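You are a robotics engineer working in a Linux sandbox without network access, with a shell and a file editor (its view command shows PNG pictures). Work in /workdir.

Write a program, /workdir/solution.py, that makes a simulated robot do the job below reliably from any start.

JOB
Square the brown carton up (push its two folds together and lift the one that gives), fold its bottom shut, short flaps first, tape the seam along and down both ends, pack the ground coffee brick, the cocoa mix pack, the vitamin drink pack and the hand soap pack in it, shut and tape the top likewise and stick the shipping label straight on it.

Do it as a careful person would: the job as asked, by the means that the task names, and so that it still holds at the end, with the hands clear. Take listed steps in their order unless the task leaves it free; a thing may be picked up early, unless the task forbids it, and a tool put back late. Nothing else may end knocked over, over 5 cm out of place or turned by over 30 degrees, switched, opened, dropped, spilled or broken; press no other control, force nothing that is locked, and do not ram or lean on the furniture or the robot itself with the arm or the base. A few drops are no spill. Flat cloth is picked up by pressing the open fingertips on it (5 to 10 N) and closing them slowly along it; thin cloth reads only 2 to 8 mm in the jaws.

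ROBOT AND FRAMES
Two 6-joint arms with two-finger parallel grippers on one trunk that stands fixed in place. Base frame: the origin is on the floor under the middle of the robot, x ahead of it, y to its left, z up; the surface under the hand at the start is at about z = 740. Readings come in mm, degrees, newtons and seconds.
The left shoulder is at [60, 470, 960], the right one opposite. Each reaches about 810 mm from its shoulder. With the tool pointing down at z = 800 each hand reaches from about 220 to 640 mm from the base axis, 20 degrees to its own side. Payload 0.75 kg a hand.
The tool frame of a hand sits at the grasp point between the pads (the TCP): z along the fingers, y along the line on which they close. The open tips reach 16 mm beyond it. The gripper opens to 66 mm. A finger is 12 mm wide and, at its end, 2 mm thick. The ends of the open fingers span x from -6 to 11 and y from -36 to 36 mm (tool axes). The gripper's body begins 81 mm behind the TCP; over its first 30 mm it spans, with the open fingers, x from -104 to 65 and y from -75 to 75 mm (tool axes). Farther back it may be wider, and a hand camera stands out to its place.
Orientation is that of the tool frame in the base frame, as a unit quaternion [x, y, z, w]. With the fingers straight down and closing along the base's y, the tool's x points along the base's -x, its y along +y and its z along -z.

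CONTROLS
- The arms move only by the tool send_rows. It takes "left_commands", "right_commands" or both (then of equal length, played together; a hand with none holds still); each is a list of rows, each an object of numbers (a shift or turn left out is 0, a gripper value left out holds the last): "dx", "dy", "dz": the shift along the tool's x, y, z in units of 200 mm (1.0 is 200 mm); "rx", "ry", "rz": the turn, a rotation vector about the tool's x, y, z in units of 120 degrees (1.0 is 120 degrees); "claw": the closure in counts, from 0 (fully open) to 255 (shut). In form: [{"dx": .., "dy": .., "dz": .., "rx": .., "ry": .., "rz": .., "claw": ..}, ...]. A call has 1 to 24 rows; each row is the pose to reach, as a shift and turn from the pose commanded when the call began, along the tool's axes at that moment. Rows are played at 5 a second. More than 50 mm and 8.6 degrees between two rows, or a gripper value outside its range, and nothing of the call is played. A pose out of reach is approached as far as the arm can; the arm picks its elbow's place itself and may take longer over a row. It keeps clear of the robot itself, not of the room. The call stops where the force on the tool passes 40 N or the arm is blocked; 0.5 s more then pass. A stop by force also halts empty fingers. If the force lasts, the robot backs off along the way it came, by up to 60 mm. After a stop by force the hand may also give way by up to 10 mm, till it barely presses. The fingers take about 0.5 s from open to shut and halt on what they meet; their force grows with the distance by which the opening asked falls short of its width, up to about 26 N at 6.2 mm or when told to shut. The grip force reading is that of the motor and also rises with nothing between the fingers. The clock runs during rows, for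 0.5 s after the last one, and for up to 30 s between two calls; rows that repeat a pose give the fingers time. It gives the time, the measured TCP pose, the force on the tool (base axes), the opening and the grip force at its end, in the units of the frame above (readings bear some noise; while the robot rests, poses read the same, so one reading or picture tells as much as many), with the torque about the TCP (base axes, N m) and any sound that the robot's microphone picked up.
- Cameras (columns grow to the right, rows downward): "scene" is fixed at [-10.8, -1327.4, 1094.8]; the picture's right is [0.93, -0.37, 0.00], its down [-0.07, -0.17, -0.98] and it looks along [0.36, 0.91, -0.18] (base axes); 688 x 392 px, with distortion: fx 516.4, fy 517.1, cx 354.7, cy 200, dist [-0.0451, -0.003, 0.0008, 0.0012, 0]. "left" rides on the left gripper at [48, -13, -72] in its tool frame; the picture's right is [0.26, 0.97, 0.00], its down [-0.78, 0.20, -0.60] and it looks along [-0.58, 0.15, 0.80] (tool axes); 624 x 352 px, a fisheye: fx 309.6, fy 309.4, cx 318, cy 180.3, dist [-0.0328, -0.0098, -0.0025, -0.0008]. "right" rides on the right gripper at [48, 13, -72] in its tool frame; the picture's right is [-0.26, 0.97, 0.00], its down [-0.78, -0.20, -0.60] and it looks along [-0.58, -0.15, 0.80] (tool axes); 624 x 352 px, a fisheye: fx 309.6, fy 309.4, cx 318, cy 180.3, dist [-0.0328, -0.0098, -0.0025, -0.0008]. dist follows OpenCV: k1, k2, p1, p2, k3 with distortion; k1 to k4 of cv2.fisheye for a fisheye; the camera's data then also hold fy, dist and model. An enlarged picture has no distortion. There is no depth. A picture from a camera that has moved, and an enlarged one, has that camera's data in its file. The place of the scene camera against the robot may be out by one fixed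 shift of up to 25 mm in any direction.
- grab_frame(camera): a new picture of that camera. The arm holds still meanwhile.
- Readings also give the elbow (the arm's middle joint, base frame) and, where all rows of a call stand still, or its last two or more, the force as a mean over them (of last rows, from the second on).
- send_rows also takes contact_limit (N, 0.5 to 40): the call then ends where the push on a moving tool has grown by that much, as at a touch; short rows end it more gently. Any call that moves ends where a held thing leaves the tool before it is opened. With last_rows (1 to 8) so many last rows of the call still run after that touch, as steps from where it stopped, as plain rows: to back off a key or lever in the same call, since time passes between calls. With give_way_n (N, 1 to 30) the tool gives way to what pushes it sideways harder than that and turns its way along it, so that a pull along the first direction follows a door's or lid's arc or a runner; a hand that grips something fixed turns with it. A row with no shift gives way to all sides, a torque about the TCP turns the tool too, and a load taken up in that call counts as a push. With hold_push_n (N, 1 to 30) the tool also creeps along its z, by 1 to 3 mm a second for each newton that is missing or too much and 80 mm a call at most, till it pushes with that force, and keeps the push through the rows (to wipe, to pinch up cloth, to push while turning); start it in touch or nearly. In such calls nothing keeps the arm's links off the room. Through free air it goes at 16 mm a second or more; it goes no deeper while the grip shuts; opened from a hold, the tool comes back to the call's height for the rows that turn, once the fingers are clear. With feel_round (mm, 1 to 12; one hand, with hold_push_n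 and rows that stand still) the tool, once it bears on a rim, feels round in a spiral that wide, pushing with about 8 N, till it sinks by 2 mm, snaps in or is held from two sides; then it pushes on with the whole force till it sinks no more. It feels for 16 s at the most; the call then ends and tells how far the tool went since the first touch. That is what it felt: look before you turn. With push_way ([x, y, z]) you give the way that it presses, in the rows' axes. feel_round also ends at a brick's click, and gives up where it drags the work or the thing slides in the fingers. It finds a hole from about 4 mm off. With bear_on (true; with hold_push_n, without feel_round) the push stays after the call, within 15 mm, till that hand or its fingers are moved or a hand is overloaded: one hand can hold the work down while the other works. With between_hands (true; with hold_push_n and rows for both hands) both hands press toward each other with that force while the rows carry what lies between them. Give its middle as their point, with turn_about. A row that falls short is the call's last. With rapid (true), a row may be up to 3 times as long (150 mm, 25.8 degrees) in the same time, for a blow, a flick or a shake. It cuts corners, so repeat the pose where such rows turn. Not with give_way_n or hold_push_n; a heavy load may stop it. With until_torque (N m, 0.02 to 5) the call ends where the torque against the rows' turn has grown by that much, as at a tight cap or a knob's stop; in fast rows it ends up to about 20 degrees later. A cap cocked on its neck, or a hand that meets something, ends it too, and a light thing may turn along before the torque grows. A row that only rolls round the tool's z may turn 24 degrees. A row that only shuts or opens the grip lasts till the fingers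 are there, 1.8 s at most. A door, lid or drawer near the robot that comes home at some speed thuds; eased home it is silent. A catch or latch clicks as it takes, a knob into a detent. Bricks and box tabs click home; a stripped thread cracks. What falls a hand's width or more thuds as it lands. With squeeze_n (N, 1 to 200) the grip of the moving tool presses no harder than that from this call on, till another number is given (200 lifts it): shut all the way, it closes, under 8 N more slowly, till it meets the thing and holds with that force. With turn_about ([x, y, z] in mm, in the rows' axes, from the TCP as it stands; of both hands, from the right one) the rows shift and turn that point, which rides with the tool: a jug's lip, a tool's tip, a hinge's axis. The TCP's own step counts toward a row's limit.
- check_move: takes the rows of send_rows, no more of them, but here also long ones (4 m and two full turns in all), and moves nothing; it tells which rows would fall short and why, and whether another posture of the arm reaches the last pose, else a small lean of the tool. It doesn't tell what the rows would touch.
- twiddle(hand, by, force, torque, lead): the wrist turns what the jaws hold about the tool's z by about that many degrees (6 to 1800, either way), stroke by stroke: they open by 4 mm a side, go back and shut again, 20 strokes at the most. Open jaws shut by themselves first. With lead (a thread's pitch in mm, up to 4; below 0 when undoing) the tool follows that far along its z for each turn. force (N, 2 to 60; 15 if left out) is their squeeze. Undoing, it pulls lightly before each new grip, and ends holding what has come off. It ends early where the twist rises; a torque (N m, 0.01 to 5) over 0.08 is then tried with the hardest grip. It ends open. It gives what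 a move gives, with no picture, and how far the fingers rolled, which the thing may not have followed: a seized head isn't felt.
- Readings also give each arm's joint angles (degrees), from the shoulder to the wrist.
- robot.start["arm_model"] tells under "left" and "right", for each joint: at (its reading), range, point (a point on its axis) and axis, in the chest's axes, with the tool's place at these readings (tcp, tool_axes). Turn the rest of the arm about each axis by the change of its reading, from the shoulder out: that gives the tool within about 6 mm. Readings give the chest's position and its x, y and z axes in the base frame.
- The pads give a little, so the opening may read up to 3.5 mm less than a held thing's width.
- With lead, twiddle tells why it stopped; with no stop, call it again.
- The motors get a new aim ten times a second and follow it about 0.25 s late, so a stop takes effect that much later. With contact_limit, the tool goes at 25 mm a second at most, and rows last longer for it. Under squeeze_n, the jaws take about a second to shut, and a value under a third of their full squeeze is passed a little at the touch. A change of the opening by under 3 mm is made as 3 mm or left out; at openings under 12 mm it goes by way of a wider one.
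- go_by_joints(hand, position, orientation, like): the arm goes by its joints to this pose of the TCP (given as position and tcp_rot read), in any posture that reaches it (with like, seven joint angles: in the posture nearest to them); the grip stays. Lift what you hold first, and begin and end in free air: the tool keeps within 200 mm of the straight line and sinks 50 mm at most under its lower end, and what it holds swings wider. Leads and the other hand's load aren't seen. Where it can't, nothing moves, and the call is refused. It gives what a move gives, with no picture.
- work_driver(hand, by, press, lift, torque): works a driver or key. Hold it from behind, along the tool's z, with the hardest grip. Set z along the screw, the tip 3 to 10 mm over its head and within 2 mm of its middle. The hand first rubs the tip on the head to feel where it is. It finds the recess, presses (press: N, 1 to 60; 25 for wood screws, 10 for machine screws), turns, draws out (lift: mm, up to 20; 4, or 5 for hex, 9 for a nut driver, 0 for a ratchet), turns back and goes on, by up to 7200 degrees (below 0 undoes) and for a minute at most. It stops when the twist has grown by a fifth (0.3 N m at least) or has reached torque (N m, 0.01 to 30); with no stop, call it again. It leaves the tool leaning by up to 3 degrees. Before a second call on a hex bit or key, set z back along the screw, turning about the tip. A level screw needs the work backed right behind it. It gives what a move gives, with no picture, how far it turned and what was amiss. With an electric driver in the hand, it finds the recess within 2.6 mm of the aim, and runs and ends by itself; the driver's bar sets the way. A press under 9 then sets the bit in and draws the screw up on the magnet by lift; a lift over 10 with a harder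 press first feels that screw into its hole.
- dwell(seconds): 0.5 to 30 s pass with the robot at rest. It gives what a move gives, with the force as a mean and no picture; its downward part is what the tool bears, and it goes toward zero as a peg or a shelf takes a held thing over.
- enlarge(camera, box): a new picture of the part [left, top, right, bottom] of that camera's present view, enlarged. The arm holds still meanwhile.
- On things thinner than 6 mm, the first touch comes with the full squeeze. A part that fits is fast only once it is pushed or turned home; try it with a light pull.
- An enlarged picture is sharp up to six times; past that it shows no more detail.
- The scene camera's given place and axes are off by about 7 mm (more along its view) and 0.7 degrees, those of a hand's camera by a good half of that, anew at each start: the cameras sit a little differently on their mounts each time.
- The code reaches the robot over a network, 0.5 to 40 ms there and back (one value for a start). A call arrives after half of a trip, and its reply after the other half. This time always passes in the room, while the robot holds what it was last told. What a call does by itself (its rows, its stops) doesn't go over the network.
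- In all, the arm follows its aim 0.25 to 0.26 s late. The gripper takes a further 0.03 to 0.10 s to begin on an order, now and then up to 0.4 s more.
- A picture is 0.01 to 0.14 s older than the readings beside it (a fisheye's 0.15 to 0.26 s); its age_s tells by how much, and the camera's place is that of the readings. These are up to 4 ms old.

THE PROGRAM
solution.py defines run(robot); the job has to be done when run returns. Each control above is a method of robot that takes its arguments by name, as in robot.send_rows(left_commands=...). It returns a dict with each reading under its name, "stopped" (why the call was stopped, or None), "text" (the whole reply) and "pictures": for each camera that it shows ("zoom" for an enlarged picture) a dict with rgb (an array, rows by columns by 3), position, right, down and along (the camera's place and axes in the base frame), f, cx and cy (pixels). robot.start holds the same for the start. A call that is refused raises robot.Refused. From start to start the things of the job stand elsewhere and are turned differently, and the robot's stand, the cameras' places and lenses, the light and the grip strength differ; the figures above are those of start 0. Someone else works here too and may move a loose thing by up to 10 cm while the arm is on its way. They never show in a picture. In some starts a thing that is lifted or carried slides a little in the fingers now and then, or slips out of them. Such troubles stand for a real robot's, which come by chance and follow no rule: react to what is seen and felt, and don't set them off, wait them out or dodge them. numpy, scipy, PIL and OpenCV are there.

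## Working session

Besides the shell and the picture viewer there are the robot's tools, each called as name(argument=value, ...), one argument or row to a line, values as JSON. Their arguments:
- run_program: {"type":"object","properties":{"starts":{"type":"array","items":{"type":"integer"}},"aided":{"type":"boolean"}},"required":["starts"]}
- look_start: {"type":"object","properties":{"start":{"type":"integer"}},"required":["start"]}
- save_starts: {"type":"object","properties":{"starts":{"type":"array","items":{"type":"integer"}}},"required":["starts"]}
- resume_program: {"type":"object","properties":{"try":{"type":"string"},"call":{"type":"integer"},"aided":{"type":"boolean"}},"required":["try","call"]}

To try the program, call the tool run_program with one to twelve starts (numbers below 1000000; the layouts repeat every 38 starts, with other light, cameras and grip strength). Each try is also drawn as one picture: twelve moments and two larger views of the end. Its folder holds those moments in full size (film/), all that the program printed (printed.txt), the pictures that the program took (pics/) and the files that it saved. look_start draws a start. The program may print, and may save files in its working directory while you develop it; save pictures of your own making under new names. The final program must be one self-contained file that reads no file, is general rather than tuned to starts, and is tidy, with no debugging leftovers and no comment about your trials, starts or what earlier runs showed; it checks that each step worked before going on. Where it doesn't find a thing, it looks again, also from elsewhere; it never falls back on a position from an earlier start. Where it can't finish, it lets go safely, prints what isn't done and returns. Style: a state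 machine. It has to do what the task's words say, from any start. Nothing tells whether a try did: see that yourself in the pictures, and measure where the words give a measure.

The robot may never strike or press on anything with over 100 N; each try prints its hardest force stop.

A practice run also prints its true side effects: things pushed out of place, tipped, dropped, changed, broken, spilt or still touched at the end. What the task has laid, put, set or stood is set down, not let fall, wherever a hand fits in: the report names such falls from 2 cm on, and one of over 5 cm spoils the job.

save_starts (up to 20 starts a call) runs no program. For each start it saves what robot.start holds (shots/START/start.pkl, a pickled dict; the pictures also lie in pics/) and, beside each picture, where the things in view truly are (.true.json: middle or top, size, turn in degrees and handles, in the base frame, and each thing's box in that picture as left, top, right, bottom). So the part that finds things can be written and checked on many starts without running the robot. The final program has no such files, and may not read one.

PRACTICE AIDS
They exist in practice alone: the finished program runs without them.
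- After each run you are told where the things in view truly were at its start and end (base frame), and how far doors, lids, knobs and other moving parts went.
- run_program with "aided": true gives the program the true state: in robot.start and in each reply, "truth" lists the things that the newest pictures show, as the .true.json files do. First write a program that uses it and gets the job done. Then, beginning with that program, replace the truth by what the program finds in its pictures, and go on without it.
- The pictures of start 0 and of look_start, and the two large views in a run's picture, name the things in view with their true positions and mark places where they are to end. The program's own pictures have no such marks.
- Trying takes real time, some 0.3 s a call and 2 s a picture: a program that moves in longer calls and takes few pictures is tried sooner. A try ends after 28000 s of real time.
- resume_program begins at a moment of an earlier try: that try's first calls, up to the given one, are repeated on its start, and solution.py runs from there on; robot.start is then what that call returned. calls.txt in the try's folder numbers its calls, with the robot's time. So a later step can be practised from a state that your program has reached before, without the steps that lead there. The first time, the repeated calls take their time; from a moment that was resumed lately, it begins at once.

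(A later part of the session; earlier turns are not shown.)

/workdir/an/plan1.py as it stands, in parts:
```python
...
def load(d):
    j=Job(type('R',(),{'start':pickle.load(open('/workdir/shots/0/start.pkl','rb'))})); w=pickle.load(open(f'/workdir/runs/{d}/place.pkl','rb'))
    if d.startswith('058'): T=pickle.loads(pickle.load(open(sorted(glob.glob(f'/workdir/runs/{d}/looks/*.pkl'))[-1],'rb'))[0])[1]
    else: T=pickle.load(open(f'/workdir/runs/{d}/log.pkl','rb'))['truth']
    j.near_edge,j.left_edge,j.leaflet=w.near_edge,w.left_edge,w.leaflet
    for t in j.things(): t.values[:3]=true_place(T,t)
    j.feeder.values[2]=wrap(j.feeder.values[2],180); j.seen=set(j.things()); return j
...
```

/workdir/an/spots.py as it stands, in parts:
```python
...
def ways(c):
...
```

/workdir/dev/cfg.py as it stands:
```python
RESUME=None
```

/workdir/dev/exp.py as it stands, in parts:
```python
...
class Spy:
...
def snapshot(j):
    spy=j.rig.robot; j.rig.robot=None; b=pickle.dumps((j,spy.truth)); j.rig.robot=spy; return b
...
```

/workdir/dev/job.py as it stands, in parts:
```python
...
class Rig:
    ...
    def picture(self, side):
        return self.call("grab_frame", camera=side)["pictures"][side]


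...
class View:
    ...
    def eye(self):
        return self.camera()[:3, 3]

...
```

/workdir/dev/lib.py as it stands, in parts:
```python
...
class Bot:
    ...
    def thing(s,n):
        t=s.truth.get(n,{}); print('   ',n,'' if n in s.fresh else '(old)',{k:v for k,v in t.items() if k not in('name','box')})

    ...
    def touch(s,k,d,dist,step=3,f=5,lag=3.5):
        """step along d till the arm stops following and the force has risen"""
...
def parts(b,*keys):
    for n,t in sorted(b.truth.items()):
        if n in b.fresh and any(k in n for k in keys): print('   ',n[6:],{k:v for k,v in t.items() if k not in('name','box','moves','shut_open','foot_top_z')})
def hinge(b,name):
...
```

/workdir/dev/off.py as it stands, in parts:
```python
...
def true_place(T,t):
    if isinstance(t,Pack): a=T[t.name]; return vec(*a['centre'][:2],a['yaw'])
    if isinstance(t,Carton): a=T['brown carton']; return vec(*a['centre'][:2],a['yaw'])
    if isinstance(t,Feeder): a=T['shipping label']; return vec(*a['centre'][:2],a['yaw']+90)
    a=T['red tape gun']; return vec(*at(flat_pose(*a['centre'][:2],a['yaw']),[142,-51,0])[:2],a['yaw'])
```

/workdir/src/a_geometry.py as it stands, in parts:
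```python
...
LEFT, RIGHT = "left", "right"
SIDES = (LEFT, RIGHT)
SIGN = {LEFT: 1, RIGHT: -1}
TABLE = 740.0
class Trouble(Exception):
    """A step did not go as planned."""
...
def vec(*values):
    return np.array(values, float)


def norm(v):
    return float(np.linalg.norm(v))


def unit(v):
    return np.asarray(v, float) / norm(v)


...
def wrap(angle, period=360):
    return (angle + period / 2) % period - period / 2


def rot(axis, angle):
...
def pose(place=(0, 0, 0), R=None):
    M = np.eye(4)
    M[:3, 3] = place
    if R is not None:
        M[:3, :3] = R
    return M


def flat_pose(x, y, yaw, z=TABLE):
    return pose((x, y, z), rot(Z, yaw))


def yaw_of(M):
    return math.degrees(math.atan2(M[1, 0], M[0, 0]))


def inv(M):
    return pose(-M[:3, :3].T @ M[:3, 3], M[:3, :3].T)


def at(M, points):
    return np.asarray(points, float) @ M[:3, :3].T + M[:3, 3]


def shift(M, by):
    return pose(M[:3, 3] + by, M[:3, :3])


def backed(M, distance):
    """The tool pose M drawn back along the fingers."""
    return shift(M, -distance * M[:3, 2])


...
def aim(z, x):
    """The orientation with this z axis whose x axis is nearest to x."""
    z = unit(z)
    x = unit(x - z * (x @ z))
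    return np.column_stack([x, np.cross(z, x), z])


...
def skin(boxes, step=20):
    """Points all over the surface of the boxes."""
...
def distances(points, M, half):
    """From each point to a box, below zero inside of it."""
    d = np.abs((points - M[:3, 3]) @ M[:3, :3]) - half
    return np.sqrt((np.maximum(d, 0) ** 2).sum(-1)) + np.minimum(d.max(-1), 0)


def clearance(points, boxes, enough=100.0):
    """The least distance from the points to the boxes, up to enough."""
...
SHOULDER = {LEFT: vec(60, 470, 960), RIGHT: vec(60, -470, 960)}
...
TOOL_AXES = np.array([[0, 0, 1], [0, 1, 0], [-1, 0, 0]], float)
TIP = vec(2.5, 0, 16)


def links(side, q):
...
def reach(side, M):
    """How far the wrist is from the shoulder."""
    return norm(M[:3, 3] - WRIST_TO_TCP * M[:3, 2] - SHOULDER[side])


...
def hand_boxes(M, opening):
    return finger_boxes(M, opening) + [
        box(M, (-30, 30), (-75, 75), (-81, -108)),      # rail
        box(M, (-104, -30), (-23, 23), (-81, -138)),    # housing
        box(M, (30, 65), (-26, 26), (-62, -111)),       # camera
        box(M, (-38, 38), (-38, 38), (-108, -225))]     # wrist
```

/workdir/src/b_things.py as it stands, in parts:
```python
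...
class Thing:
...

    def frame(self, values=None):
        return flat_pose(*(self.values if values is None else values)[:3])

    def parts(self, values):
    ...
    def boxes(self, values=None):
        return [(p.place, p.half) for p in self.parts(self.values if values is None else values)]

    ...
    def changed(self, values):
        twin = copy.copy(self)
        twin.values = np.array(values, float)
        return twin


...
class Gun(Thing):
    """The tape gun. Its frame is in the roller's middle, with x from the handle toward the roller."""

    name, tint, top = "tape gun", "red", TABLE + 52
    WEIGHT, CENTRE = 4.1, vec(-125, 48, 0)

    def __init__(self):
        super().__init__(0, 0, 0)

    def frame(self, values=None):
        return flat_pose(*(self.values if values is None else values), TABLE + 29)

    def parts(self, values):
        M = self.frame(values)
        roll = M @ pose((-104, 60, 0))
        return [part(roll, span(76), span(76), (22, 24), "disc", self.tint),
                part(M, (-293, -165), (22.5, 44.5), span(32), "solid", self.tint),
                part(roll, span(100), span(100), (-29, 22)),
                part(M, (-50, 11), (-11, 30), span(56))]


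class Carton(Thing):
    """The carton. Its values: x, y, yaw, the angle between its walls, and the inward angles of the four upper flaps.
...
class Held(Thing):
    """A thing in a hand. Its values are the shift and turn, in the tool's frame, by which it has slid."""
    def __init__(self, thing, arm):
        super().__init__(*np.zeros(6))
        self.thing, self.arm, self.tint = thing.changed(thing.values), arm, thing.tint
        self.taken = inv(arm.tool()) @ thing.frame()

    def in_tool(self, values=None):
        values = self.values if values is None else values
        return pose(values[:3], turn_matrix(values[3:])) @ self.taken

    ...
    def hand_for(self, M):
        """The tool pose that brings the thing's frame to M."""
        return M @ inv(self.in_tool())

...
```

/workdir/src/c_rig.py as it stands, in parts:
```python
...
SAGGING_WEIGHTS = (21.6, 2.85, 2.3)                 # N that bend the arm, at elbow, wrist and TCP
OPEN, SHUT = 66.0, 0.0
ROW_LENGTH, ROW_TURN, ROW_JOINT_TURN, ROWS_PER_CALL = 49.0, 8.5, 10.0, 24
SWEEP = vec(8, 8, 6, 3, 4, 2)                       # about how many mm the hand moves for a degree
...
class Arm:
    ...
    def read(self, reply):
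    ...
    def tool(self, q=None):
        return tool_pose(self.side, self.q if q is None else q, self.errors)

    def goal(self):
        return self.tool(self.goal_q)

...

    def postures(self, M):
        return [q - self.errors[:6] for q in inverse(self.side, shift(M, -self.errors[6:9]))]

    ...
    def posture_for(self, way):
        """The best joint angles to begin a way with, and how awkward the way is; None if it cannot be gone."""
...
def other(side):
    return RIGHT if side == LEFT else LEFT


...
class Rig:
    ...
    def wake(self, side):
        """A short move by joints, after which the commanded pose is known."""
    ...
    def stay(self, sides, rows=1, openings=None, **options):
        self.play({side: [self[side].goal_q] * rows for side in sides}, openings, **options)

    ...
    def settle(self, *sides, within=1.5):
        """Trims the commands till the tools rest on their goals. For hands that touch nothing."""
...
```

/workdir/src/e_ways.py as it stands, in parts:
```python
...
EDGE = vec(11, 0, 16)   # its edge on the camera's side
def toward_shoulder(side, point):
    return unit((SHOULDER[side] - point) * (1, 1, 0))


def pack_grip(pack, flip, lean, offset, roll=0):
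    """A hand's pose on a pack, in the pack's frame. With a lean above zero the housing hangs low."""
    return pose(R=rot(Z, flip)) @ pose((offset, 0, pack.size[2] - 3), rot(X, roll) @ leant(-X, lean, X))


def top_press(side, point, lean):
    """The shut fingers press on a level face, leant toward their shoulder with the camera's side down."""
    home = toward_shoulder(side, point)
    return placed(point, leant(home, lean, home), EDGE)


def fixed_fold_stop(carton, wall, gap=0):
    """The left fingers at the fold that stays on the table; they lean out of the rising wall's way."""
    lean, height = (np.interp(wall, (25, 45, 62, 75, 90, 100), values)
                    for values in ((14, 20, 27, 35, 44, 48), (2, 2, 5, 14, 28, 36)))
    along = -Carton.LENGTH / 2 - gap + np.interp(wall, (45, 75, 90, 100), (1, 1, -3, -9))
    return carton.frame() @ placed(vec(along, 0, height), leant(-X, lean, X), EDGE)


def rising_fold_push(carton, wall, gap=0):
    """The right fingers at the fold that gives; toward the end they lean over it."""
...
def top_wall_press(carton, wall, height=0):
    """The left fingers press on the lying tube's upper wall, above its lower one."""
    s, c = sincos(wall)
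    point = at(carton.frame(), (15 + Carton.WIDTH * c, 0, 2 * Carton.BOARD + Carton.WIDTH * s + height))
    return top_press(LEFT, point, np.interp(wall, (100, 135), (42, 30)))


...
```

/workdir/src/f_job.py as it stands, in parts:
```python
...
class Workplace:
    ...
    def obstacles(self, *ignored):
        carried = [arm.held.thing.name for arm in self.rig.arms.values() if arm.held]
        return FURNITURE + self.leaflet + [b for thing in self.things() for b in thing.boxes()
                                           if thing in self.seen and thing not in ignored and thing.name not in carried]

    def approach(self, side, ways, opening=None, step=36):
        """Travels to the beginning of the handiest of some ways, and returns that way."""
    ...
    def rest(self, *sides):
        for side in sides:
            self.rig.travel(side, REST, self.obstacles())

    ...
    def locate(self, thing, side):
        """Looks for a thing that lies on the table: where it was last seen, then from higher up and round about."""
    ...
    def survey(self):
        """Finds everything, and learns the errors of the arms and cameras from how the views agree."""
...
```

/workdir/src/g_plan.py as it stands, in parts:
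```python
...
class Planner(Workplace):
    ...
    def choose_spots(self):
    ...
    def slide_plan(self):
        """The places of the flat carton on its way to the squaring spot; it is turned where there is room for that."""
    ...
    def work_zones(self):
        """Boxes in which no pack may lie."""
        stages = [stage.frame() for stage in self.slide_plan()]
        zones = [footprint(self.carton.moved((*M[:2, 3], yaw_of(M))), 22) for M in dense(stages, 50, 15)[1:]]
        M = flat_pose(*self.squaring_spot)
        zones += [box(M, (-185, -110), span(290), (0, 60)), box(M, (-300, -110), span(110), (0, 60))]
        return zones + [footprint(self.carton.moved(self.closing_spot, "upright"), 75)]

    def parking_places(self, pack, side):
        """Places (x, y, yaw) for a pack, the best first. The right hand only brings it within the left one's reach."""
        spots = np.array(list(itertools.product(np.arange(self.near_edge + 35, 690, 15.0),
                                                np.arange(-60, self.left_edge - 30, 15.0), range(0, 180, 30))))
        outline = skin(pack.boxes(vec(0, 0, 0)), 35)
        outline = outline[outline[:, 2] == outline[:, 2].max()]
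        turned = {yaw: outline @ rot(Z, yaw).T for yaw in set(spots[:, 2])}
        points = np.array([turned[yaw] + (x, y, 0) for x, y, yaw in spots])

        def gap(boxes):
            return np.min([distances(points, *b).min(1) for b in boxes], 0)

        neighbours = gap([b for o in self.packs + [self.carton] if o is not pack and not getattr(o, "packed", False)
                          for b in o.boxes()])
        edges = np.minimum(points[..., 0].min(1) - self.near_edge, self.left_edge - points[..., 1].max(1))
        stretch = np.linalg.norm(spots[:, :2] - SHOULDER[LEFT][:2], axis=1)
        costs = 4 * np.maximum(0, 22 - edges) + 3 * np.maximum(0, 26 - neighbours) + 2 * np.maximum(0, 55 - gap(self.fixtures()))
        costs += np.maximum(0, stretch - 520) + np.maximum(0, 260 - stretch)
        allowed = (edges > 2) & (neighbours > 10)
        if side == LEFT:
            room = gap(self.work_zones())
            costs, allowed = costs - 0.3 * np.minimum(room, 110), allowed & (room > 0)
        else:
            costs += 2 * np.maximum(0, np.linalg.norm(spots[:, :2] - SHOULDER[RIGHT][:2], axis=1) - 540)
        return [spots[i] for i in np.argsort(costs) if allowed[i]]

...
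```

View /workdir/pics/s.png

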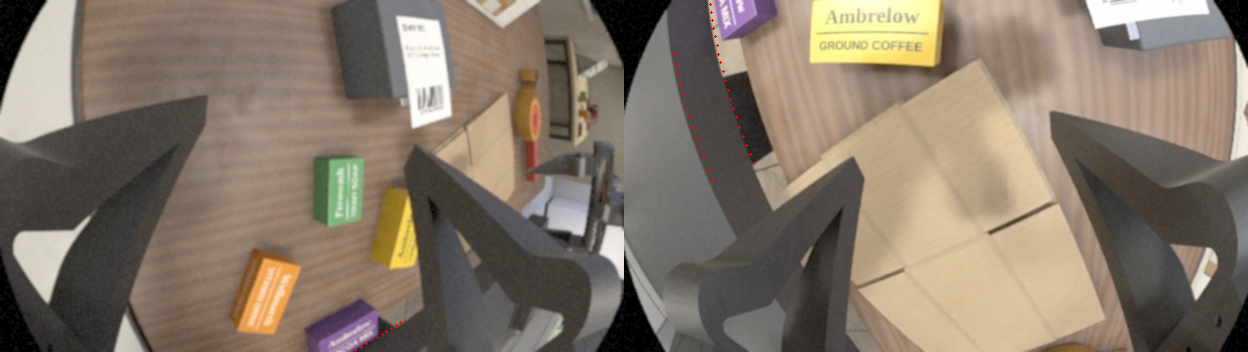

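```bash
cd /workdir; python3 - <<'E'
p='src/g_plan.py'; s=open(p).read()
s=s[:s.index("    def parking_places(self")]+'''    def gaps(self, pack, spots, *groups):
        """For each group of boxes, how far from them the pack would lie at each spot; last, how far within the table."""
        outline = skin(pack.boxes(vec(0, 0, 0)), 35)
        outline = outline[outline[:, 2] == outline[:, 2].max()]
        turned = {yaw: outline @ rot(Z, yaw).T for yaw in set(spots[:, 2])}
        points = np.array([turned[yaw] + (x, y, 0) for x, y, yaw in spots])
        edges = np.minimum(points[..., 0].min(1) - self.near_edge, self.left_edge - points[..., 1].max(1))
        return [np.min([distances(points, *b).min(1) for b in boxes], 0) for boxes in groups] + [edges]

    def neighbours(self, pack):
        return [b for thing in self.packs + [self.carton] if thing is not pack for b in thing.boxes()]

    def spot_costs(self, pack, spots):
        """How bad the spots are for a pack that the left hand is to take later."""
        neighbours, fixtures, edges = self.gaps(pack, spots, self.neighbours(pack), self.fixtures())
        stretch = np.linalg.norm(spots[:, :2] - SHOULDER[LEFT][:2], axis=1)
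        lacks = np.array([22 - edges, 26 - neighbours, 60 - fixtures, stretch - 520, 260 - stretch])
        return np.where((edges > 2) & (neighbours > 10), (4, 3, 2, 1, 1) @ np.maximum(lacks, 0), math.inf)

    def parking_places(self, pack):
        """Places (x, y, yaw) outside of the work zones, the best first."""
        spots = np.array(list(itertools.product(np.arange(self.near_edge + 35, 690, 15.0),
                                                np.arange(60, self.left_edge - 30, 15.0), range(0, 180, 30))))
        room = self.gaps(pack, spots, self.work_zones())[0]
        costs = self.spot_costs(pack, spots) - 0.3 * np.minimum(room, 110) + 20 * np.maximum(-room, 0)
        return [spots[i] for i in np.argsort(costs)[:25] if costs[i] < math.inf]

    def pose_cost(self, side, M, opening, *ignored):
        """How awkward it is for a hand to come down to this pose; infinite where it cannot."""
        found = self.rig[side].posture_for([backed(M, 50), M]) if reach(side, M) < 585 else None
        room = found and clearance(at(M, skin(hand_boxes(np.eye(4), opening), 12)), self.obstacles(*ignored)[1:], 25)
        return found[0] + 4 * (25 - room) if found and room > 2 else math.inf

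    def grip_cost(self, pack, spot, grip):
        return self.pose_cost(LEFT, pack.frame(spot) @ grip, pack.opening(), pack)

    def next_to_park(self, waiting):
        """The pack, grip and place for the handiest move out of the work zones; None if there is none."""
        takes = [(self.grip_cost(pack, pack.values, grip) + abs(lean) + abs(offset), pack, grip)
                 for pack in waiting for flip in (0, 180) for lean in (0, 18, -18, 30, -35) for offset in (0, 14, -14)
                 for grip in [pack_grip(pack, flip, lean, offset)]]
        places = {}
        for cost, pack, grip in sorted(takes, key=lambda take: take[0])[:12]:
            if cost < math.inf:
                if pack not in places:
                    places[pack] = self.parking_places(pack)
                puts = [(self.grip_cost(pack, spot, grip) + 4 * rank, spot)
                        for rank, place in enumerate(places[pack]) for spot in (place, place + (0, 0, 180))]
                cost, spot = min(puts, key=lambda put: put[0], default=(math.inf, None))
                if cost < math.inf:
                    return pack, grip, spot
        return None

    def nudge_plan(self, pack):
        """The hand and way that slide a pack, by its top, to where the left hand can take it better."""
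        steps = np.array([length * rot(Z, angle)[:, 0] for angle in range(0, 360, 20) for length in (45, 80, 115, 150)])
        costs = self.spot_costs(pack, pack.values + steps) + 0.2 * np.linalg.norm(steps, axis=1)
        for share in (0.25, 0.5, 0.75):
            costs[self.gaps(pack, pack.values + share * steps, self.neighbours(pack) + self.fixtures())[0] < 6] = math.inf
        for i in np.argsort(costs)[:12]:
            point, options = at(pack.frame(), pack.size[2] * Z) - 8 * unit(steps[i]), []
            for side, lean, azimuth in itertools.product(SIDES, (15, 35), (0, -50, 50, -100, 100)):
                M = top_press(side, point, lean, azimuth)
                way = [M, shift(M, steps[i])]
                options.append((sum(self.pose_cost(side, M, SHUT, pack) for M in way), side, way))
            cost, side, way = min(options, key=lambda option: option[0])
            if cost + costs[i] < math.inf:
                return side, way
        raise Trouble(f"no hand can get at the {pack.name}")
'''
open(p,'w').write(s)
p='src/e_ways.py'; s=open(p).read()
s=s.replace('''def top_press(side, point, lean):''','''def top_press(side, point, lean, azimuth=0):''').replace('''    home = toward_shoulder(side, point)
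''','''    home = rot(Z, azimuth) @ toward_shoulder(side, point)
''')
open(p,'w').write(s)
p='src/b_things.py'; s=open(p).read()
s=s.replace('''    def frame(self, values=None):
        return flat_pose(*(self.values if values is None else values), self.floor)
''','''    def opening(self):
        return min(OPEN, self.size[1] + 14)

    def frame(self, values=None):
        return flat_pose(*(self.values if values is None else values), self.floor)
''')
open(p,'w').write(s)
p='src/c_rig.py'; s=open(p).read()
s=s.replace("OPEN, SHUT = 66.0, 0.0\n","")
s=s.replace('''    def postures(self, M):''','''    def exert(self, force=None, point=(0, 0, 0)):
        self.forces = [] if force is None else [(force, point)]

    def postures(self, M):''')
open(p,'w').write(s)
p='src/a_geometry.py'; s=open(p).read()
s=s.replace("TIP = vec(2.5, 0, 16)\n","TIP = vec(2.5, 0, 16)\nOPEN, SHUT = 66.0, 0.0\n")
open(p,'w').write(s)
E
cat > src/h_skills.py <<'E'


# ---------------------------------------------------------------------------------------------
# Handling
# ---------------------------------------------------------------------------------------------

PACK_SQUEEZE, FULL_SQUEEZE = 12, 200


class Worker(Planner):
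    """The pieces of handwork that the job is made of."""

    def withdraw(self, sides, back=25, up=30, step=15):
        """Takes hands off what they touch."""
        for side in sides:
            self.rig[side].exert()
        self.rig.move({side: self.reachable(side, shift(backed(self.rig[side].goal(), back), up * Z)) for side in sides}, step)

    def reachable(self, side, M):
        """M, or, if the arm would be stretched there, a pose that is nearer to the shoulder."""
        return shift(M, max(0, reach(side, M) - 585) * 1.1 * toward_shoulder(side, M[:3, 3]))

    def drag(self, ways, force):
        """Presses the shut fingers on something at the first pose of each way, and slides it along."""
        rig = self.rig
        for side, way in ways.items():
            self.approach(side, [[shift(way[0], 25 * Z)] + way], SHUT)
        rig.settle(*ways)
        rig.move({side: way[0] for side, way in ways.items()}, 9)
        for side in ways:
            rig[side].exert(-force * Z, EDGE)
        rig.stay(ways)
        rig.move({side: way[1:] for side, way in ways.items()}, 13)
        self.withdraw(ways, 0, 35)

    def nudge(self, pack):
        side, way = self.nudge_plan(pack)
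        self.rest(other(side))
        self.drag({side: way}, 6)
        pack.values[:2] += (way[1] - way[0])[:2, 3]
        if side == RIGHT:
            self.rest(RIGHT)

    def take(self, pack, grip):
        """Picks a pack up with the left hand. Returns False if it no longer lies where it was seen."""
        rig, arm, last = self.rig, self.rig[LEFT], pack.values.copy()
        self.approach(LEFT, [[backed(pack.frame() @ grip, 50), pack.frame() @ grip]], pack.opening())
        if not self.measure(pack, self.look(LEFT), (14, 8, 4, 3)) or norm(pack.values - last) > 12:
            pack.values = last
            return False
        M = pack.frame() @ grip
        rig.move({LEFT: backed(M, 27)}, 15)
        rig.settle(LEFT)
        rig.move({LEFT: M}, 9)
        rig.grip(LEFT, SHUT, squeeze_n=PACK_SQUEEZE)
        if not pack.size[1] - 6 < arm.width < pack.size[1] + 3:
            raise Trouble(f"the {pack.name} is not in the jaws")
        arm.held = Held(pack, arm)
        arm.held.centre()
        rig.move({LEFT: self.reachable(LEFT, shift(M, 55 * Z))}, 14)
        return True

    def set_down(self, pack, M, height=55):
        """Lowers the pack in the left hand till its frame is at M, and lets go of it."""
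        rig, arm = self.rig, self.rig[LEFT]
        hand = arm.held.hand_for(M)
        self.approach(LEFT, [[shift(hand, height * Z), hand]], step=28)
        rig.settle(LEFT)
        if not self.measure(arm.held, self.look(LEFT), (12, 7, 4, 3)):
            arm.held.values[:] = 0
        hand = arm.held.hand_for(M)
        rig.move({LEFT: shift(hand, 15 * Z)}, 15)
        rig.settle(LEFT)
        rig.move({LEFT: shift(hand, -Z)}, 6)
        self.release(pack, pack.opening())

    def release(self, thing, opening):
        arm = self.rig[RIGHT if thing is self.gun else LEFT]
        M = arm.held.frame()
        thing.values = vec(*M[:2, 3], yaw_of(M))
        self.rig.grip(arm.side, opening, 3, squeeze_n=FULL_SQUEEZE)
        arm.held = None
        self.withdraw([arm.side], 50, 0)

    def open_up(self, force):
        """Pushes the lying carton's folds together, lifts the one that gives, and leans the walls over as far as they go."""
        rig, carton = self.rig, self.carton
        first = 2 if carton.stance == "flat" else carton.values[Carton.WALL]
        walls = [first] + [wall for wall in (7, 14, 25, 35, 45, 54, 62, 69, 75, 83, 90, 100) if wall > first + 4]

        def hands(wall, gap=0):
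            return {LEFT: fixed_fold_stop(carton, wall, gap), RIGHT: rising_fold_push(carton, wall, gap)}

        def squeeze(push):
            for side in SIDES:
                rig[side].exert(SIGN[side] * push * carton.frame()[:3, 0] - (side == LEFT) * 2 * Z, EDGE)

        for side in SIDES:
            self.approach(side, [[shift(hands(first, 14)[side], 30 * Z)] + [hands(wall)[side] for wall in walls]], SHUT)
        rig.move({side: shift(M, 6 * Z) for side, M in hands(first, 12).items()}, 12)
        rig.settle(*SIDES, within=1)
        rig.move({side: [hands(first, 8)[side], hands(first)[side]] for side in SIDES}, 5)
        for wall in walls:
            if wall == 2:
                squeeze(force / 2)
                rig.stay(SIDES, 2)
            squeeze(np.interp(wall, (7, 14, 25, 45, 100), (force, 0.75 * force, 0.5 * force, 5, 3)))
            rig.move(hands(wall), 7)
            if wall == 45 and norm(at(rig[LEFT].tool(), EDGE) - at(rig[RIGHT].tool(), EDGE)) > 358:
                rig.move({side: [hands(wall)[side] for wall in (25, 4)] for side in SIDES}, 12)
                raise Trouble("the carton did not open")
        self.lean_over()

    def lean_over(self):
        rig, carton = self.rig, self.carton
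        rig[LEFT].exert()
        way = [top_wall_press(carton, wall) for wall in (100, 110, 120, 128, 135)]
        stop = fixed_fold_stop(carton, 100, 25)
        rig.move({LEFT: [stop, shift(stop, 140 * Z), shift(way[0], 25 * Z)]}, 28)
        rig[LEFT].exert(-6 * Z, EDGE)
        rig.move({LEFT: way[0]}, 9)
        rig[RIGHT].exert()
        rig.move({RIGHT: shift(rising_fold_push(carton, 100, 45), 40 * Z)}, 20)
        rig[LEFT].exert(-9 * Z - 2 * carton.frame()[:3, 0], EDGE)
        rig.move({LEFT: way[1:]}, 9)
        rig[LEFT].exert()
        rig.move({LEFT: [top_wall_press(carton, wall, height) for wall, height in ((120, 0), (105, 2), (92, 8), (90, 35))]}, 14)
E
cat > src/i_job.py <<'E'


# ---------------------------------------------------------------------------------------------
# The state machine
# ---------------------------------------------------------------------------------------------

class State(Enum):
    LOOK_ROUND = auto()
    MAKE_ROOM = auto()
    SLIDE_CARTON = auto()
    SQUARE_UP = auto()
    STAND_UP = auto()
    DONE = auto()


class Job(Worker):
    """Each state has a method of its name, which returns the next state."""

    def __init__(self, robot):
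        super().__init__(robot)
        self.state, self.visits = State.LOOK_ROUND, Counter()

    def run(self):
        while self.state is not State.DONE:
            self.visits[self.state] += 1
            self.state = self.step()

    def step(self):
        return getattr(self, self.state.name.lower())()

    def look_round(self):
        for side in SIDES:
            self.rig.wake(side)
        self.survey()
        self.choose_spots()
        self.rest(RIGHT)
        return State.MAKE_ROOM

    def make_room(self):
        zones = self.work_zones()
        waiting = [pack for pack in self.packs if clearance(skin(pack.boxes(), 15), zones) < -6]
        if not waiting:
            self.rest(LEFT)
            return State.SLIDE_CARTON
        move = self.next_to_park(waiting)
        if move is None:
            self.nudge(waiting[0])
            self.locate(waiting[0], LEFT)
        elif self.take(*move[:2]):
            self.set_down(move[0], move[0].frame(move[2]))
        else:
            self.locate(move[0], LEFT)
        return State.MAKE_ROOM

    def slide_carton(self):
        carton = self.carton
        self.locate(carton, RIGHT)
        stages = self.slide_plan()
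        middle = carton.middle()
        if len(stages) == 2 and norm(stages[1].values[:2] - carton.values[:2]) < 12:
            return State.SQUARE_UP
        if len(stages) == 2 or norm(stages[1].middle() - middle) > 35:
            M = top_press(RIGHT, at(carton.frame(), (10, 0, 8)), 20)
            self.drag({RIGHT: [M, shift(M, stages[1].middle() - middle)]}, 8)
            carton.values = stages[1].values
        else:
            stages = stages[:-1][:5]
            across = rot(Z, -wrap(stages[-1].values[2] - carton.values[2]) / 2) @ Y
            points = {side: at(inv(carton.frame()), (middle + SIGN[side] * 85 * across) * (1, 1, 0) + (TABLE + 8) * Z)
                      for side in SIDES}
            self.drag({side: [top_press(side, at(stage.frame(), points[side]), 32) for stage in stages] for side in SIDES}, 8)
            carton.values = stages[-1].values
            self.rest(LEFT)
        return State.SLIDE_CARTON

    def square_up(self):
        self.open_up(18)
        return State.DONE
E
python3 - <<'E'
p='/workdir/src/b_things.py'; s=open(p).read()
s=s.replace('''    def in_tool(self, values=None):''','''    def centre(self):
        """The jaws have brought a pack's sides in line with their own."""
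        R = self.taken[:3, :3]
        self.taken = pose(self.taken[:3, 3] * (1, 0, 1), aim(R[:, 2] * (1, 0, 1), R[:, 0] * (1, 0, 1)))

    def in_tool(self, values=None):''')
s=s.replace("self.thing, self.arm, self.tint = thing.changed(thing.values), arm, thing.tint","self.thing, self.arm, self.name, self.tint = thing.changed(thing.values), arm, thing.name, thing.tint")
open(p,'w').write(s)
p='/workdir/src/f_job.py'; s=open(p).read()
s=s.replace("arm.held.thing.name","arm.held.name")
open(p,'w').write(s)
E
cat > dev/dev.py <<'E'
from exp import *
import cfg
def true_place(T,t):
    if isinstance(t,Pack): a=T[t.name]; return vec(*a['centre'][:2],a['yaw'])
    if isinstance(t,Carton): a=T['brown carton']; return vec(*a['centre'][:2],a['yaw'])
    if isinstance(t,Feeder): a=T['shipping label']; return vec(*a['centre'][:2],a['yaw']+90)
    a=T['red tape gun']; return vec(*at(flat_pose(*a['centre'][:2],a['yaw']),[142,-51,0])[:2],a['yaw'])
def i_(v): return str(np.round(v).astype(int).tolist()).replace(' ','')
class Dev(Job):
    def say(s,*a): print(f'  {s.rig.robot.n}',*a,flush=True)
    def look(s,*sides):
        spy=s.rig.robot; V=Job.look(s,*sides)
        meta=[dict(side=v.arm.side,png=cv2.imencode('.png',spy.pics[v.arm.side]['rgb'])[1],f=v.focus[0],fy=v.focus[1],cx=v.middle[0],cy=v.middle[1],dist=v.distortion[-2::-1]) for i,v in enumerate(V)]
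        os.makedirs('looks',exist_ok=True); pickle.dump((snapshot(s),meta),open(f'looks/{spy.n:04d}.pkl','wb')); return V
    def measure(s,thing,views,*a,**k):
        v0=thing.values.copy(); ok=Job.measure(s,thing,views,*a,**k); T=s.rig.robot.truth; e=''
        try:
            if isinstance(thing,Held): e='err'+i_(at(thing.frame(),at(inv(thing.thing.frame()),thing.thing.middle()))-T[thing.name.replace('tape gun','red tape gun')]['centre'])
            elif isinstance(thing,Carton) and thing.stance!='flat': e=s.true_carton()
            else: d=thing.values[:3]-true_place(T,thing); d[2]=wrap(d[2],180); e='err'+i_(d)
        except KeyError: pass
        s.say('see',thing.name[:6],'ok' if ok else 'BAD',i_(thing.values),'by',i_(thing.values-v0),e); return ok
    def true_carton(s):
        T=s.rig.robot.truth; a=T.get('brown carton')
        if not a: return ''
        o=f"T{i_(a['centre'])} yaw {a['yaw']:.0f} tilt {a['tilt']:.0f} "
        for k,t in sorted(T.items()):
            if k.startswith('brown carton ') and k in s.rig.robot.fresh:
                w=k.split()[2:]; x=[v for kk,v in t.items() if kk not in('name','centre','size','yaw','tilt','foot_top_z','handles','box')]
                o+=f"{w[0][0]}{w[1][0].upper()}{x[0].get('angle',x[0]) if x and isinstance(x[0],dict) else x[:1]} "
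        return o
    def step(s):
        spy=s.rig.robot; os.makedirs('ck',exist_ok=True); open(f'ck/{spy.n:04d}_{s.state.name}.pkl','wb').write(snapshot(s))
        print(f'{spy.n} t={spy.clock:.0f} {s.state.name}',flush=True)
        if s.state.name in cfg.STOP and spy.n!=(cfg.RESUME or (0,-1))[1]: raise SystemError('stop')
        return Job.step(s)
def run(robot):
    if cfg.RESUME:
        j,truth=pickle.load(open(sorted(glob.glob(f'/workdir/runs/{cfg.RESUME[0]}*/ck/{cfg.RESUME[1]:04d}*'))[0],'rb')); j.rig.robot=Spy(robot,cfg.RESUME[1],truth); j.visits.clear()
    else: j=Dev(Spy(robot))
    try: j.run()
    except SystemError: pass
E
echo "RESUME=None; STOP=()" > dev/cfg.py; sed -i '/^def true_place/,$d' dev/off.py; echo "from dev import true_place, i_" >> dev/off.py; ./build.sh; grep -n "def carton" -A3 dev/lib.py; grep -n "def hinge" -A2 dev/lib.py
python3 - <<'E'
import pickle
h=pickle.load(open('/workdir/runs/023_start18/hist.pkl','rb')); T=h[48]['truth']
for k in T:
    if 'carton' in k and ('left' in k or k=='brown carton'): print(T[k])
E
cat > sh.sh <<'E'
#!/bin/bash
# usage: sh.sh [grep -v pattern] : newest run's prints
n=$(ls /workdir/runs | sort | tail -1 | cut -d_ -f1)
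for d in /workdir/runs/${n}_*; do echo "== $(basename $d)"; cat $d/out.txt $d/printed.txt | grep -Ev "${1:-^$}" | cut -c1-200; done
E
```

```text
1759 dev/job.py
146:    def carton(s):
147-        t=s.truth; c=t.get('brown carton',{}); 
148-        print('    carton',c.get('centre'),'yaw',c.get('yaw'),'tilt',c.get('tilt'),' '.join(f"{n[13:].replace(' bottom flap','B').replace(' top flap','T').replace(' wall','W')}={v['now']:.0f}{'' if n in s.fresh else '?'}" for n,v in sorted(t.items()) if 'now' in v))
149-    def thing(s,n):
218:def hinge(b,name):
219-    t=b.truth['brown carton '+name+' flap']; return np.array(t['pivot']),unit(t['axis'])
220-def flapgrip(h,out,phi,r,x):
{'name': 'brown carton', 'centre': [422.0, -239.0, 742.0], 'size': [220.0, 101.0, 4.0], 'yaw': -88.0, 'tilt': 0, 'foot_top_z': [740.0, 743.0]}
{'name': 'brown carton left bottom flap', 'centre': [335.0, -134.0, 819.0], 'handles': [[305.0, -136.0, 843.0]], 'moves': 'turns', 'axis': [0.0, -0.05, 1.0], 'pivot': [373.0, -133.0, 819.0], 'now': -0.0, 'shut_open': [90.0, 0.0]}
{'name': 'brown carton left wall', 'centre': [419.0, -131.0, 819.0], 'moves': 'turns', 'axis': [-1.0, -0.03, 0.0], 'pivot': [420.0, -137.0, 893.0], 'now': 86.9, 'shut_open': [90.0, 0.0]}
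{'name': 'brown carton left top flap', 'centre': [504.0, -129.0, 819.0], 'handles': [[534.0, -128.0, 819.0]], 'moves': 'turns', 'axis': [0.0, 0.05, -1.0], 'pivot': [466.0, -130.0, 819.0], 'now': -0.0, 'shut_open': [90.0, 0.0]}
```

```bash
cd /workdir; python3 - <<'E'
p='dev/dev.py'; s=open(p).read()
a=s.index("        for k,t in sorted(T.items()):"); b=s.index("        return o\n")
s=s[:a]+"""        o+=' '.join(f"{n.split()[2][0]}{n.split()[3][0].upper()}{v['now']:.0f}" for n,v in sorted(T.items()) if 'now' in v and n.startswith('brown') and abs(v['now'])>.9 and ('wall' not in n or 'left' in n))\n"""+s[b:]
s=s.replace("def run(robot):","""    def open_up(s,f):
        try: Job.open_up(s,f)
        finally: s.rig.picture(LEFT); s.say('squared',s.true_carton())
    def lean_over(s): s.rig.picture(LEFT); s.say('at100',s.true_carton(),*[i_(s.rig[k].lag()) for k in SIDES]); Job.lean_over(s)
def run(robot):""")
open(p,'w').write(s)
E
```

```text
(no output)
```

run_program(
  starts=[0,4,13,2],
  aided=true,
)

```text
start 0: the program ran to its end; ended at 224 s after 150 calls; force stops 0; side effects: none; picture: runs/059_start0/film.png
truly, at the start (base frame, mm): brown carton middle [420.0, -235.0, 742.0], turned -90.0 degrees; ground coffee brick middle [357.0, -82.0, 760.0], turned -180.0 degrees; brown carton inside top [375.0, -235.0, 818.0], turned -90.0 degrees; cocoa mix pack middle [340.0, 152.0, 758.0], turned -61.0 degrees; vitamin drink pack middle [445.0, -30.0, 755.0], turned -90.0 degrees; hand soap pack middle [308.0, 38.0, 755.0], turned -145.0 degrees; shipping label middle [545.0, 0.0, 815.0], turned -90.0 degrees; label feeder middle [571.0, 0.0, 777.0], turned -90.0 degrees; brown carton back wall middle [420.0, -385.0, 751.0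], turned to 178.0 degrees (shut 90.0, open 0.0); brown carton back bottom flap middle [331.0, -385.0, 751.0], turned to 0.0 degrees (shut 90.0, open 0.0); brown carton front bottom flap middle [331.0, -235.0, 742.0], turned to 0.0 degrees (shut 90.0, open 0.0); brown carton left wall middle [420.0, -200.0, 748.0], turned to 2.0 degrees (shut 90.0, open 0.0); brown carton left bottom flap middle [335.0, -200.0, 748.0], turned to 0.0 degrees (shut 90.0, open 0.0); brown carton right wall middle [420.0, -420.0, 744.0], turned to 2.0 degrees (shut 90.0, open 0.0); brown carton right bottom flap middle [335.0, -420.0, 744.0], turned to -0.0 degrees (shut 90.0, open 0.0); brown carton back top flap middle [509.0, -385.0, 751.0], turned to 0.0 degrees (shut 90.0, open 0.0)
truly, at the end (base frame, mm): ground coffee brick middle [477.0, 144.0, 760.0], turned 180.0 degrees; brown carton inside top [375.0, -235.0, 818.0], turned -90.0 degrees; cocoa mix pack middle [493.0, 249.0, 758.0], turned -29.0 degrees; vitamin drink pack middle [310.0, 177.0, 755.0], turned -150.0 degrees; hand soap pack middle [358.0, 264.0, 755.0], turned 179.0 degrees; shipping label middle [545.0, 0.0, 815.0], turned -90.0 degrees; brown carton back wall middle [420.0, -385.0, 751.0], turned to 178.0 degrees (shut 90.0, open 0.0); brown carton back top flap middle [509.0, -385.0, 751.0], turned to 0.0 degrees (shut 90.0, open 0.0); brown carton right wall middle [420.0, -420.0, 744.0], turned to 2.0 degrees (shut 90.0, open 0.0); brown carton back bottom flap middle [331.0, -385.0, 751.0], turned to 0.0 degrees (shut 90.0, open 0.0); brown carton right bottom flap middle [335.0, -420.0, 744.0], turned to -0.0 degrees (shut 90.0, open 0.0); brown carton front top flap middle [509.0, -235.0, 742.0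], turned to 0.0 degrees (shut 90.0, open 0.0); brown carton left wall middle [420.0, -200.0, 748.0], turned to 2.0 degrees (shut 90.0, open 0.0); brown carton front bottom flap middle [331.0, -235.0, 742.0], turned to 0.0 degrees (shut 90.0, open 0.0); brown carton left top flap middle [505.0, -200.0, 748.0], turned to 0.0 degrees (shut 90.0, open 0.0); brown carton left bottom flap middle [335.0, -200.0, 748.0], turned to 0.0 degrees (shut 90.0, open 0.0)
truly, parts that move: brown carton back wall turns from 90 (shut) to 0 (open) degrees: 178 at the start, 178 to 178 on the way, 178 at the end; brown carton back bottom flap turns from 90 (shut) to 0 (open) degrees: 0 at the start, 0 to 0 on the way, 0 at the end; brown carton front bottom flap turns from 90 (shut) to 0 (open) degrees: 0 at the start, 0 to 0 on the way, 0 at the end; brown carton left wall turns from 90 (shut) to 0 (open) degrees: 2 at the start, 2 to 2 on the way, 2 at the end; brown carton left bottom flap turns from 90 (shut) to 0 (open) degrees: 0 at the start, 0 to 0 on the way, 0 at the end; brown carton right wall turns from 90 (shut) to 0 (open) degrees: 2 at the start, 2 to 2 on the way, 2 at the end; brown carton right bottom flap turns from 90 (shut) to 0 (open) degrees: -0 at the start, -0 to -0 on the way, -0 at the end; brown carton back top flap turns from 90 (shut) to 0 (open) degrees: 0 at the start, 0 to 0 on the way, 0 at the end

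start 4: the program ran to its end; ended at 228 s after 144 calls; force stops 0; side effects: none; picture: runs/059_start4/film.png
truly, at the start (base frame, mm): brown carton middle [328.0, -158.0, 742.0], turned -72.0 degrees; ground coffee brick middle [342.0, 27.0, 760.0], turned -19.0 degrees; brown carton inside top [285.0, -172.0, 818.0], turned -72.0 degrees; cocoa mix pack middle [216.0, 130.0, 758.0], turned -87.0 degrees; vitamin drink pack middle [327.0, 227.0, 755.0], turned 149.0 degrees; hand soap pack middle [417.0, 124.0, 755.0], turned -6.0 degrees; shipping label middle [542.0, 39.0, 815.0], turned -83.0 degrees; brown carton back wall middle [374.0, -300.0, 751.0], turned to 178.0 degrees (shut 90.0, open 0.0); brown carton left top flap middle [398.0, -98.0, 748.0], turned to 0.0 degrees (shut 90.0, open 0.0); brown carton left wall middle [317.0, -124.0, 748.0], turned to 2.0 degrees (shut 90.0, open 0.0); label feeder middle [568.0, 42.0, 777.0], turned -83.0 degrees; brown carton back top flap middle [459.0, -273.0, 751.0], turned to 0.0 degrees (shut 90.0, open 0.0); brown carton back bottom flap middle [290.0, -328.0, 751.0], turned to 0.0 degrees (shut 90.0, open 0.0); brown carton front top flap middle [412.0, -130.0, 742.0], turned to 0.0 degrees (shut 90.0, open 0.0); brown carton front bottom flap middle [243.0, -185.0, 742.0], turned to 0.0 degrees (shut 90.0, open 0.0); brown carton left bottom flap middle [236.0, -151.0, 748.0], turned to 0.0 degrees (shut 90.0, open 0.0)
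truly, at the end (base frame, mm): brown carton middle [328.0, -158.0, 742.0], turned -72.0 degrees; ground coffee brick middle [378.0, 316.0, 760.0], turned -180.0 degrees; brown carton inside top [285.0, -172.0, 818.0], turned -72.0 degrees; cocoa mix pack middle [426.0, 211.0, 758.0], turned -90.0 degrees; vitamin drink pack middle [517.0, 317.0, 755.0], turned -178.0 degrees; hand soap pack middle [522.0, 226.0, 755.0], turned -90.0 degrees; shipping label middle [542.0, 39.0, 815.0], turned -83.0 degrees; brown carton back wall middle [374.0, -300.0, 751.0], turned to 178.0 degrees (shut 90.0, open 0.0); brown carton back bottom flap middle [290.0, -328.0, 751.0], turned to 0.0 degrees (shut 90.0, open 0.0); brown carton back top flap middle [459.0, -273.0, 751.0], turned to 0.0 degrees (shut 90.0, open 0.0); red tape gun middle [433.0, -492.0, 769.0], turned 15.0 degrees; brown carton front bottom flap middle [243.0, -185.0, 742.0], turned to 0.0 degrees (shut 90.0, open 0.0); brown carton front top flap middle [412.0, -130.0, 742.0], turned to 0.0 degrees (shut 90.0, open 0.0); brown carton left wall middle [317.0, -124.0, 748.0], turned to 2.0 degrees (shut 90.0, open 0.0); brown carton left bottom flap middle [236.0, -151.0, 748.0], turned to 0.0 degrees (shut 90.0, open 0.0); brown carton left top flap middle [398.0, -98.0, 748.0], turned to 0.0 degrees (shut 90.0, open 0.0)
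truly, parts that move: brown carton back wall turns from 90 (shut) to 0 (open) degrees: 178 at the start, 178 to 178 on the way, 178 at the end; brown carton left top flap turns from 90 (shut) to 0 (open) degrees: 0 at the start, 0 to 0 on the way, 0 at the end; brown carton left wall turns from 90 (shut) to 0 (open) degrees: 2 at the start, 2 to 2 on the way, 2 at the end; brown carton back top flap turns from 90 (shut) to 0 (open) degrees: 0 at the start, 0 to 0 on the way, 0 at the end; brown carton back bottom flap turns from 90 (shut) to 0 (open) degrees: 0 at the start, 0 to 0 on the way, 0 at the end; brown carton front top flap turns from 90 (shut) to 0 (open) degrees: 0 at the start, 0 to 0 on the way, 0 at the end; brown carton front bottom flap turns from 90 (shut) to 0 (open) degrees: 0 at the start, 0 to 0 on the way, 0 at the end; brown carton left bottom flap turns from 90 (shut) to 0 (open) degrees: 0 at the start, 0 to 0 on the way, 0 at the end

start 13: the program ran to its end; ended at 160 s after 98 calls; force stops 0; side effects: none; picture: runs/059_start13/film.png
truly, at the start (base frame, mm): brown carton middle [380.0, -203.0, 742.0], turned 23.0 degrees; ground coffee brick middle [338.0, 23.0, 760.0], turned 2.0 degrees; brown carton inside top [398.0, -244.0, 818.0], turned 23.0 degrees; cocoa mix pack middle [322.0, 152.0, 758.0], turned -155.0 degrees; vitamin drink pack middle [494.0, 144.0, 755.0], turned 96.0 degrees; hand soap pack middle [437.0, 304.0, 755.0], turned -178.0 degrees; shipping label middle [603.0, 86.0, 815.0], turned -110.0 degrees; brown carton left wall middle [348.0, -216.0, 748.0], turned to 2.0 degrees (shut 90.0, open 0.0); brown carton left bottom flap middle [381.0, -295.0, 748.0], turned to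 0.0 degrees (shut 90.0, open 0.0); brown carton front bottom flap middle [415.0, -285.0, 742.0], turned to 0.0 degrees (shut 90.0, open 0.0); brown carton left top flap middle [315.0, -138.0, 748.0], turned to 0.0 degrees (shut 90.0, open 0.0); brown carton back wall middle [518.0, -144.0, 751.0], turned to 178.0 degrees (shut 90.0, open 0.0); brown carton front top flap middle [346.0, -121.0, 742.0], turned to 0.0 degrees (shut 90.0, open 0.0); brown carton back bottom flap middle [553.0, -226.0, 751.0], turned to 0.0 degrees (shut 90.0, open 0.0); brown carton back top flap middle [484.0, -62.0, 751.0], turned to 0.0 degrees (shut 90.0, open 0.0); brown carton right bottom flap middle [584.0, -209.0, 744.0], turned to -0.0 degrees (shut 90.0, open 0.0)
truly, at the end (base frame, mm): brown carton middle [380.0, -203.0, 742.0], turned 23.0 degrees; ground coffee brick middle [555.0, 326.0, 760.0], turned 0.0 degrees; brown carton inside top [398.0, -244.0, 818.0], turned 23.0 degrees; cocoa mix pack middle [316.0, 329.0, 758.0], turned -179.0 degrees; vitamin drink pack middle [494.0, 144.0, 755.0], turned 96.0 degrees; hand soap pack middle [437.0, 304.0, 755.0], turned -178.0 degrees; shipping label middle [603.0, 86.0, 815.0], turned -110.0 degrees; brown carton back bottom flap middle [553.0, -226.0, 751.0], turned to 0.0 degrees (shut 90.0, open 0.0); brown carton front bottom flap middle [415.0, -285.0, 742.0], turned to 0.0 degrees (shut 90.0, open 0.0); brown carton left bottom flap middle [381.0, -295.0, 748.0], turned to 0.0 degrees (shut 90.0, open 0.0); brown carton back wall middle [518.0, -144.0, 751.0], turned to 178.0 degrees (shut 90.0, open 0.0); brown carton left wall middle [348.0, -216.0, 748.0], turned to 2.0 degrees (shut 90.0, open 0.0); brown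 carton right bottom flap middle [584.0, -209.0, 744.0], turned to -0.0 degrees (shut 90.0, open 0.0); brown carton back top flap middle [484.0, -62.0, 751.0], turned to 0.0 degrees (shut 90.0, open 0.0); brown carton front top flap middle [346.0, -121.0, 742.0], turned to 0.0 degrees (shut 90.0, open 0.0); brown carton left top flap middle [315.0, -138.0, 748.0], turned to 0.0 degrees (shut 90.0, open 0.0)
truly, parts that move: brown carton left wall turns from 90 (shut) to 0 (open) degrees: 2 at the start, 2 to 2 on the way, 2 at the end; brown carton left bottom flap turns from 90 (shut) to 0 (open) degrees: 0 at the start, 0 to 0 on the way, 0 at the end; brown carton front bottom flap turns from 90 (shut) to 0 (open) degrees: 0 at the start, 0 to 0 on the way, 0 at the end; brown carton left top flap turns from 90 (shut) to 0 (open) degrees: 0 at the start, 0 to 0 on the way, 0 at the end; brown carton back wall turns from 90 (shut) to 0 (open) degrees: 178 at the start, 178 to 178 on the way, 178 at the end; brown carton front top flap turns from 90 (shut) to 0 (open) degrees: 0 at the start, 0 to 0 on the way, 0 at the end; brown carton back bottom flap turns from 90 (shut) to 0 (open) degrees: 0 at the start, 0 to 0 on the way, 0 at the end; brown carton back top flap turns from 90 (shut) to 0 (open) degrees: 0 at the start, 0 to 0 on the way, 0 at the end

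start 2: the program ran to its end; ended at 236 s after 145 calls; force stops 0; side effects: none; picture: runs/059_start2/film.png
truly, at the start (base frame, mm): brown carton middle [406.0, -326.0, 742.0], turned -102.0 degrees; ground coffee brick middle [336.0, -91.0, 760.0], turned 156.0 degrees; brown carton inside top [363.0, -316.0, 818.0], turned -102.0 degrees; cocoa mix pack middle [331.0, 96.0, 758.0], turned -79.0 degrees; vitamin drink pack middle [446.0, -118.0, 755.0], turned -96.0 degrees; hand soap pack middle [454.0, 99.0, 755.0], turned -102.0 degrees; shipping label middle [537.0, -42.0, 815.0], turned -95.0 degrees; brown carton back bottom flap middle [288.0, -453.0, 751.0], turned to 0.0 degrees (shut 90.0, open 0.0); brown carton back wall middle [375.0, -472.0, 751.0], turned to 178.0 degrees (shut 90.0, open 0.0); brown carton front bottom flap middle [320.0, -307.0, 742.0], turned to 0.0 degrees (shut 90.0, open 0.0); brown carton left bottom flap middle [331.0, -273.0, 748.0], turned to 0.0 degrees (shut 90.0, open 0.0); brown carton left wall middle [414.0, -291.0, 748.0], turned to 2.0 degrees (shut 90.0, open 0.0); brown carton back top flap middle [461.0, -491.0, 751.0], turned to 0.0 degrees (shut 90.0, open 0.0); brown carton front top flap middle [493.0, -345.0, 742.0], turned to 0.0 degrees (shut 90.0, open 0.0); brown carton left top flap middle [497.0, -309.0, 748.0], turned to 0.0 degrees (shut 90.0, open 0.0); label feeder middle [563.0, -44.0, 777.0], turned -95.0 degrees
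truly, at the end (base frame, mm): brown carton middle [406.0, -326.0, 742.0], turned -102.0 degrees; ground coffee brick middle [355.0, 238.0, 760.0], turned -179.0 degrees; brown carton inside top [363.0, -316.0, 818.0], turned -102.0 degrees; cocoa mix pack middle [521.0, 223.0, 758.0], turned 1.0 degrees; vitamin drink pack middle [551.0, 148.0, 755.0], turned 0.0 degrees; hand soap pack middle [446.0, 117.0, 755.0], turned 0.0 degrees; shipping label middle [537.0, -42.0, 815.0], turned -95.0 degrees; brown carton back wall middle [375.0, -472.0, 751.0], turned to 178.0 degrees (shut 90.0, open 0.0); brown carton back top flap middle [461.0, -491.0, 751.0], turned to 0.0 degrees (shut 90.0, open 0.0); brown carton back bottom flap middle [288.0, -453.0, 751.0], turned to 0.0 degrees (shut 90.0, open 0.0); brown carton left wall middle [414.0, -291.0, 748.0], turned to 2.0 degrees (shut 90.0, open 0.0); brown carton front top flap middle [493.0, -345.0, 742.0], turned to 0.0 degrees (shut 90.0, open 0.0); brown carton left top flap middle [497.0, -309.0, 748.0], turned to 0.0 degrees (shut 90.0, open 0.0); brown carton front bottom flap middle [320.0, -307.0, 742.0], turned to 0.0 degrees (shut 90.0, open 0.0); brown carton left bottom flap middle [331.0, -273.0, 748.0], turned to 0.0 degrees (shut 90.0, open 0.0); carton leaflet middle [697.0, -427.0, 873.0], turned -86.0 degrees
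truly, parts that move: brown carton back bottom flap turns from 90 (shut) to 0 (open) degrees: 0 at the start, 0 to 0 on the way, 0 at the end; brown carton back wall turns from 90 (shut) to 0 (open) degrees: 178 at the start, 178 to 178 on the way, 178 at the end; brown carton front bottom flap turns from 90 (shut) to 0 (open) degrees: 0 at the start, 0 to 0 on the way, 0 at the end; brown carton left bottom flap turns from 90 (shut) to 0 (open) degrees: 0 at the start, 0 to 0 on the way, 0 at the end; brown carton left wall turns from 90 (shut) to 0 (open) degrees: 2 at the start, 2 to 2 on the way, 2 at the end; brown carton back top flap turns from 90 (shut) to 0 (open) degrees: 0 at the start, 0 to 0 on the way, 0 at the end; brown carton front top flap turns from 90 (shut) to 0 (open) degrees: 0 at the start, 0 to 0 on the way, 0 at the end; brown carton left top flap turns from 90 (shut) to 0 (open) degrees: 0 at the start, 0 to 0 on the way, 0 at the end
```

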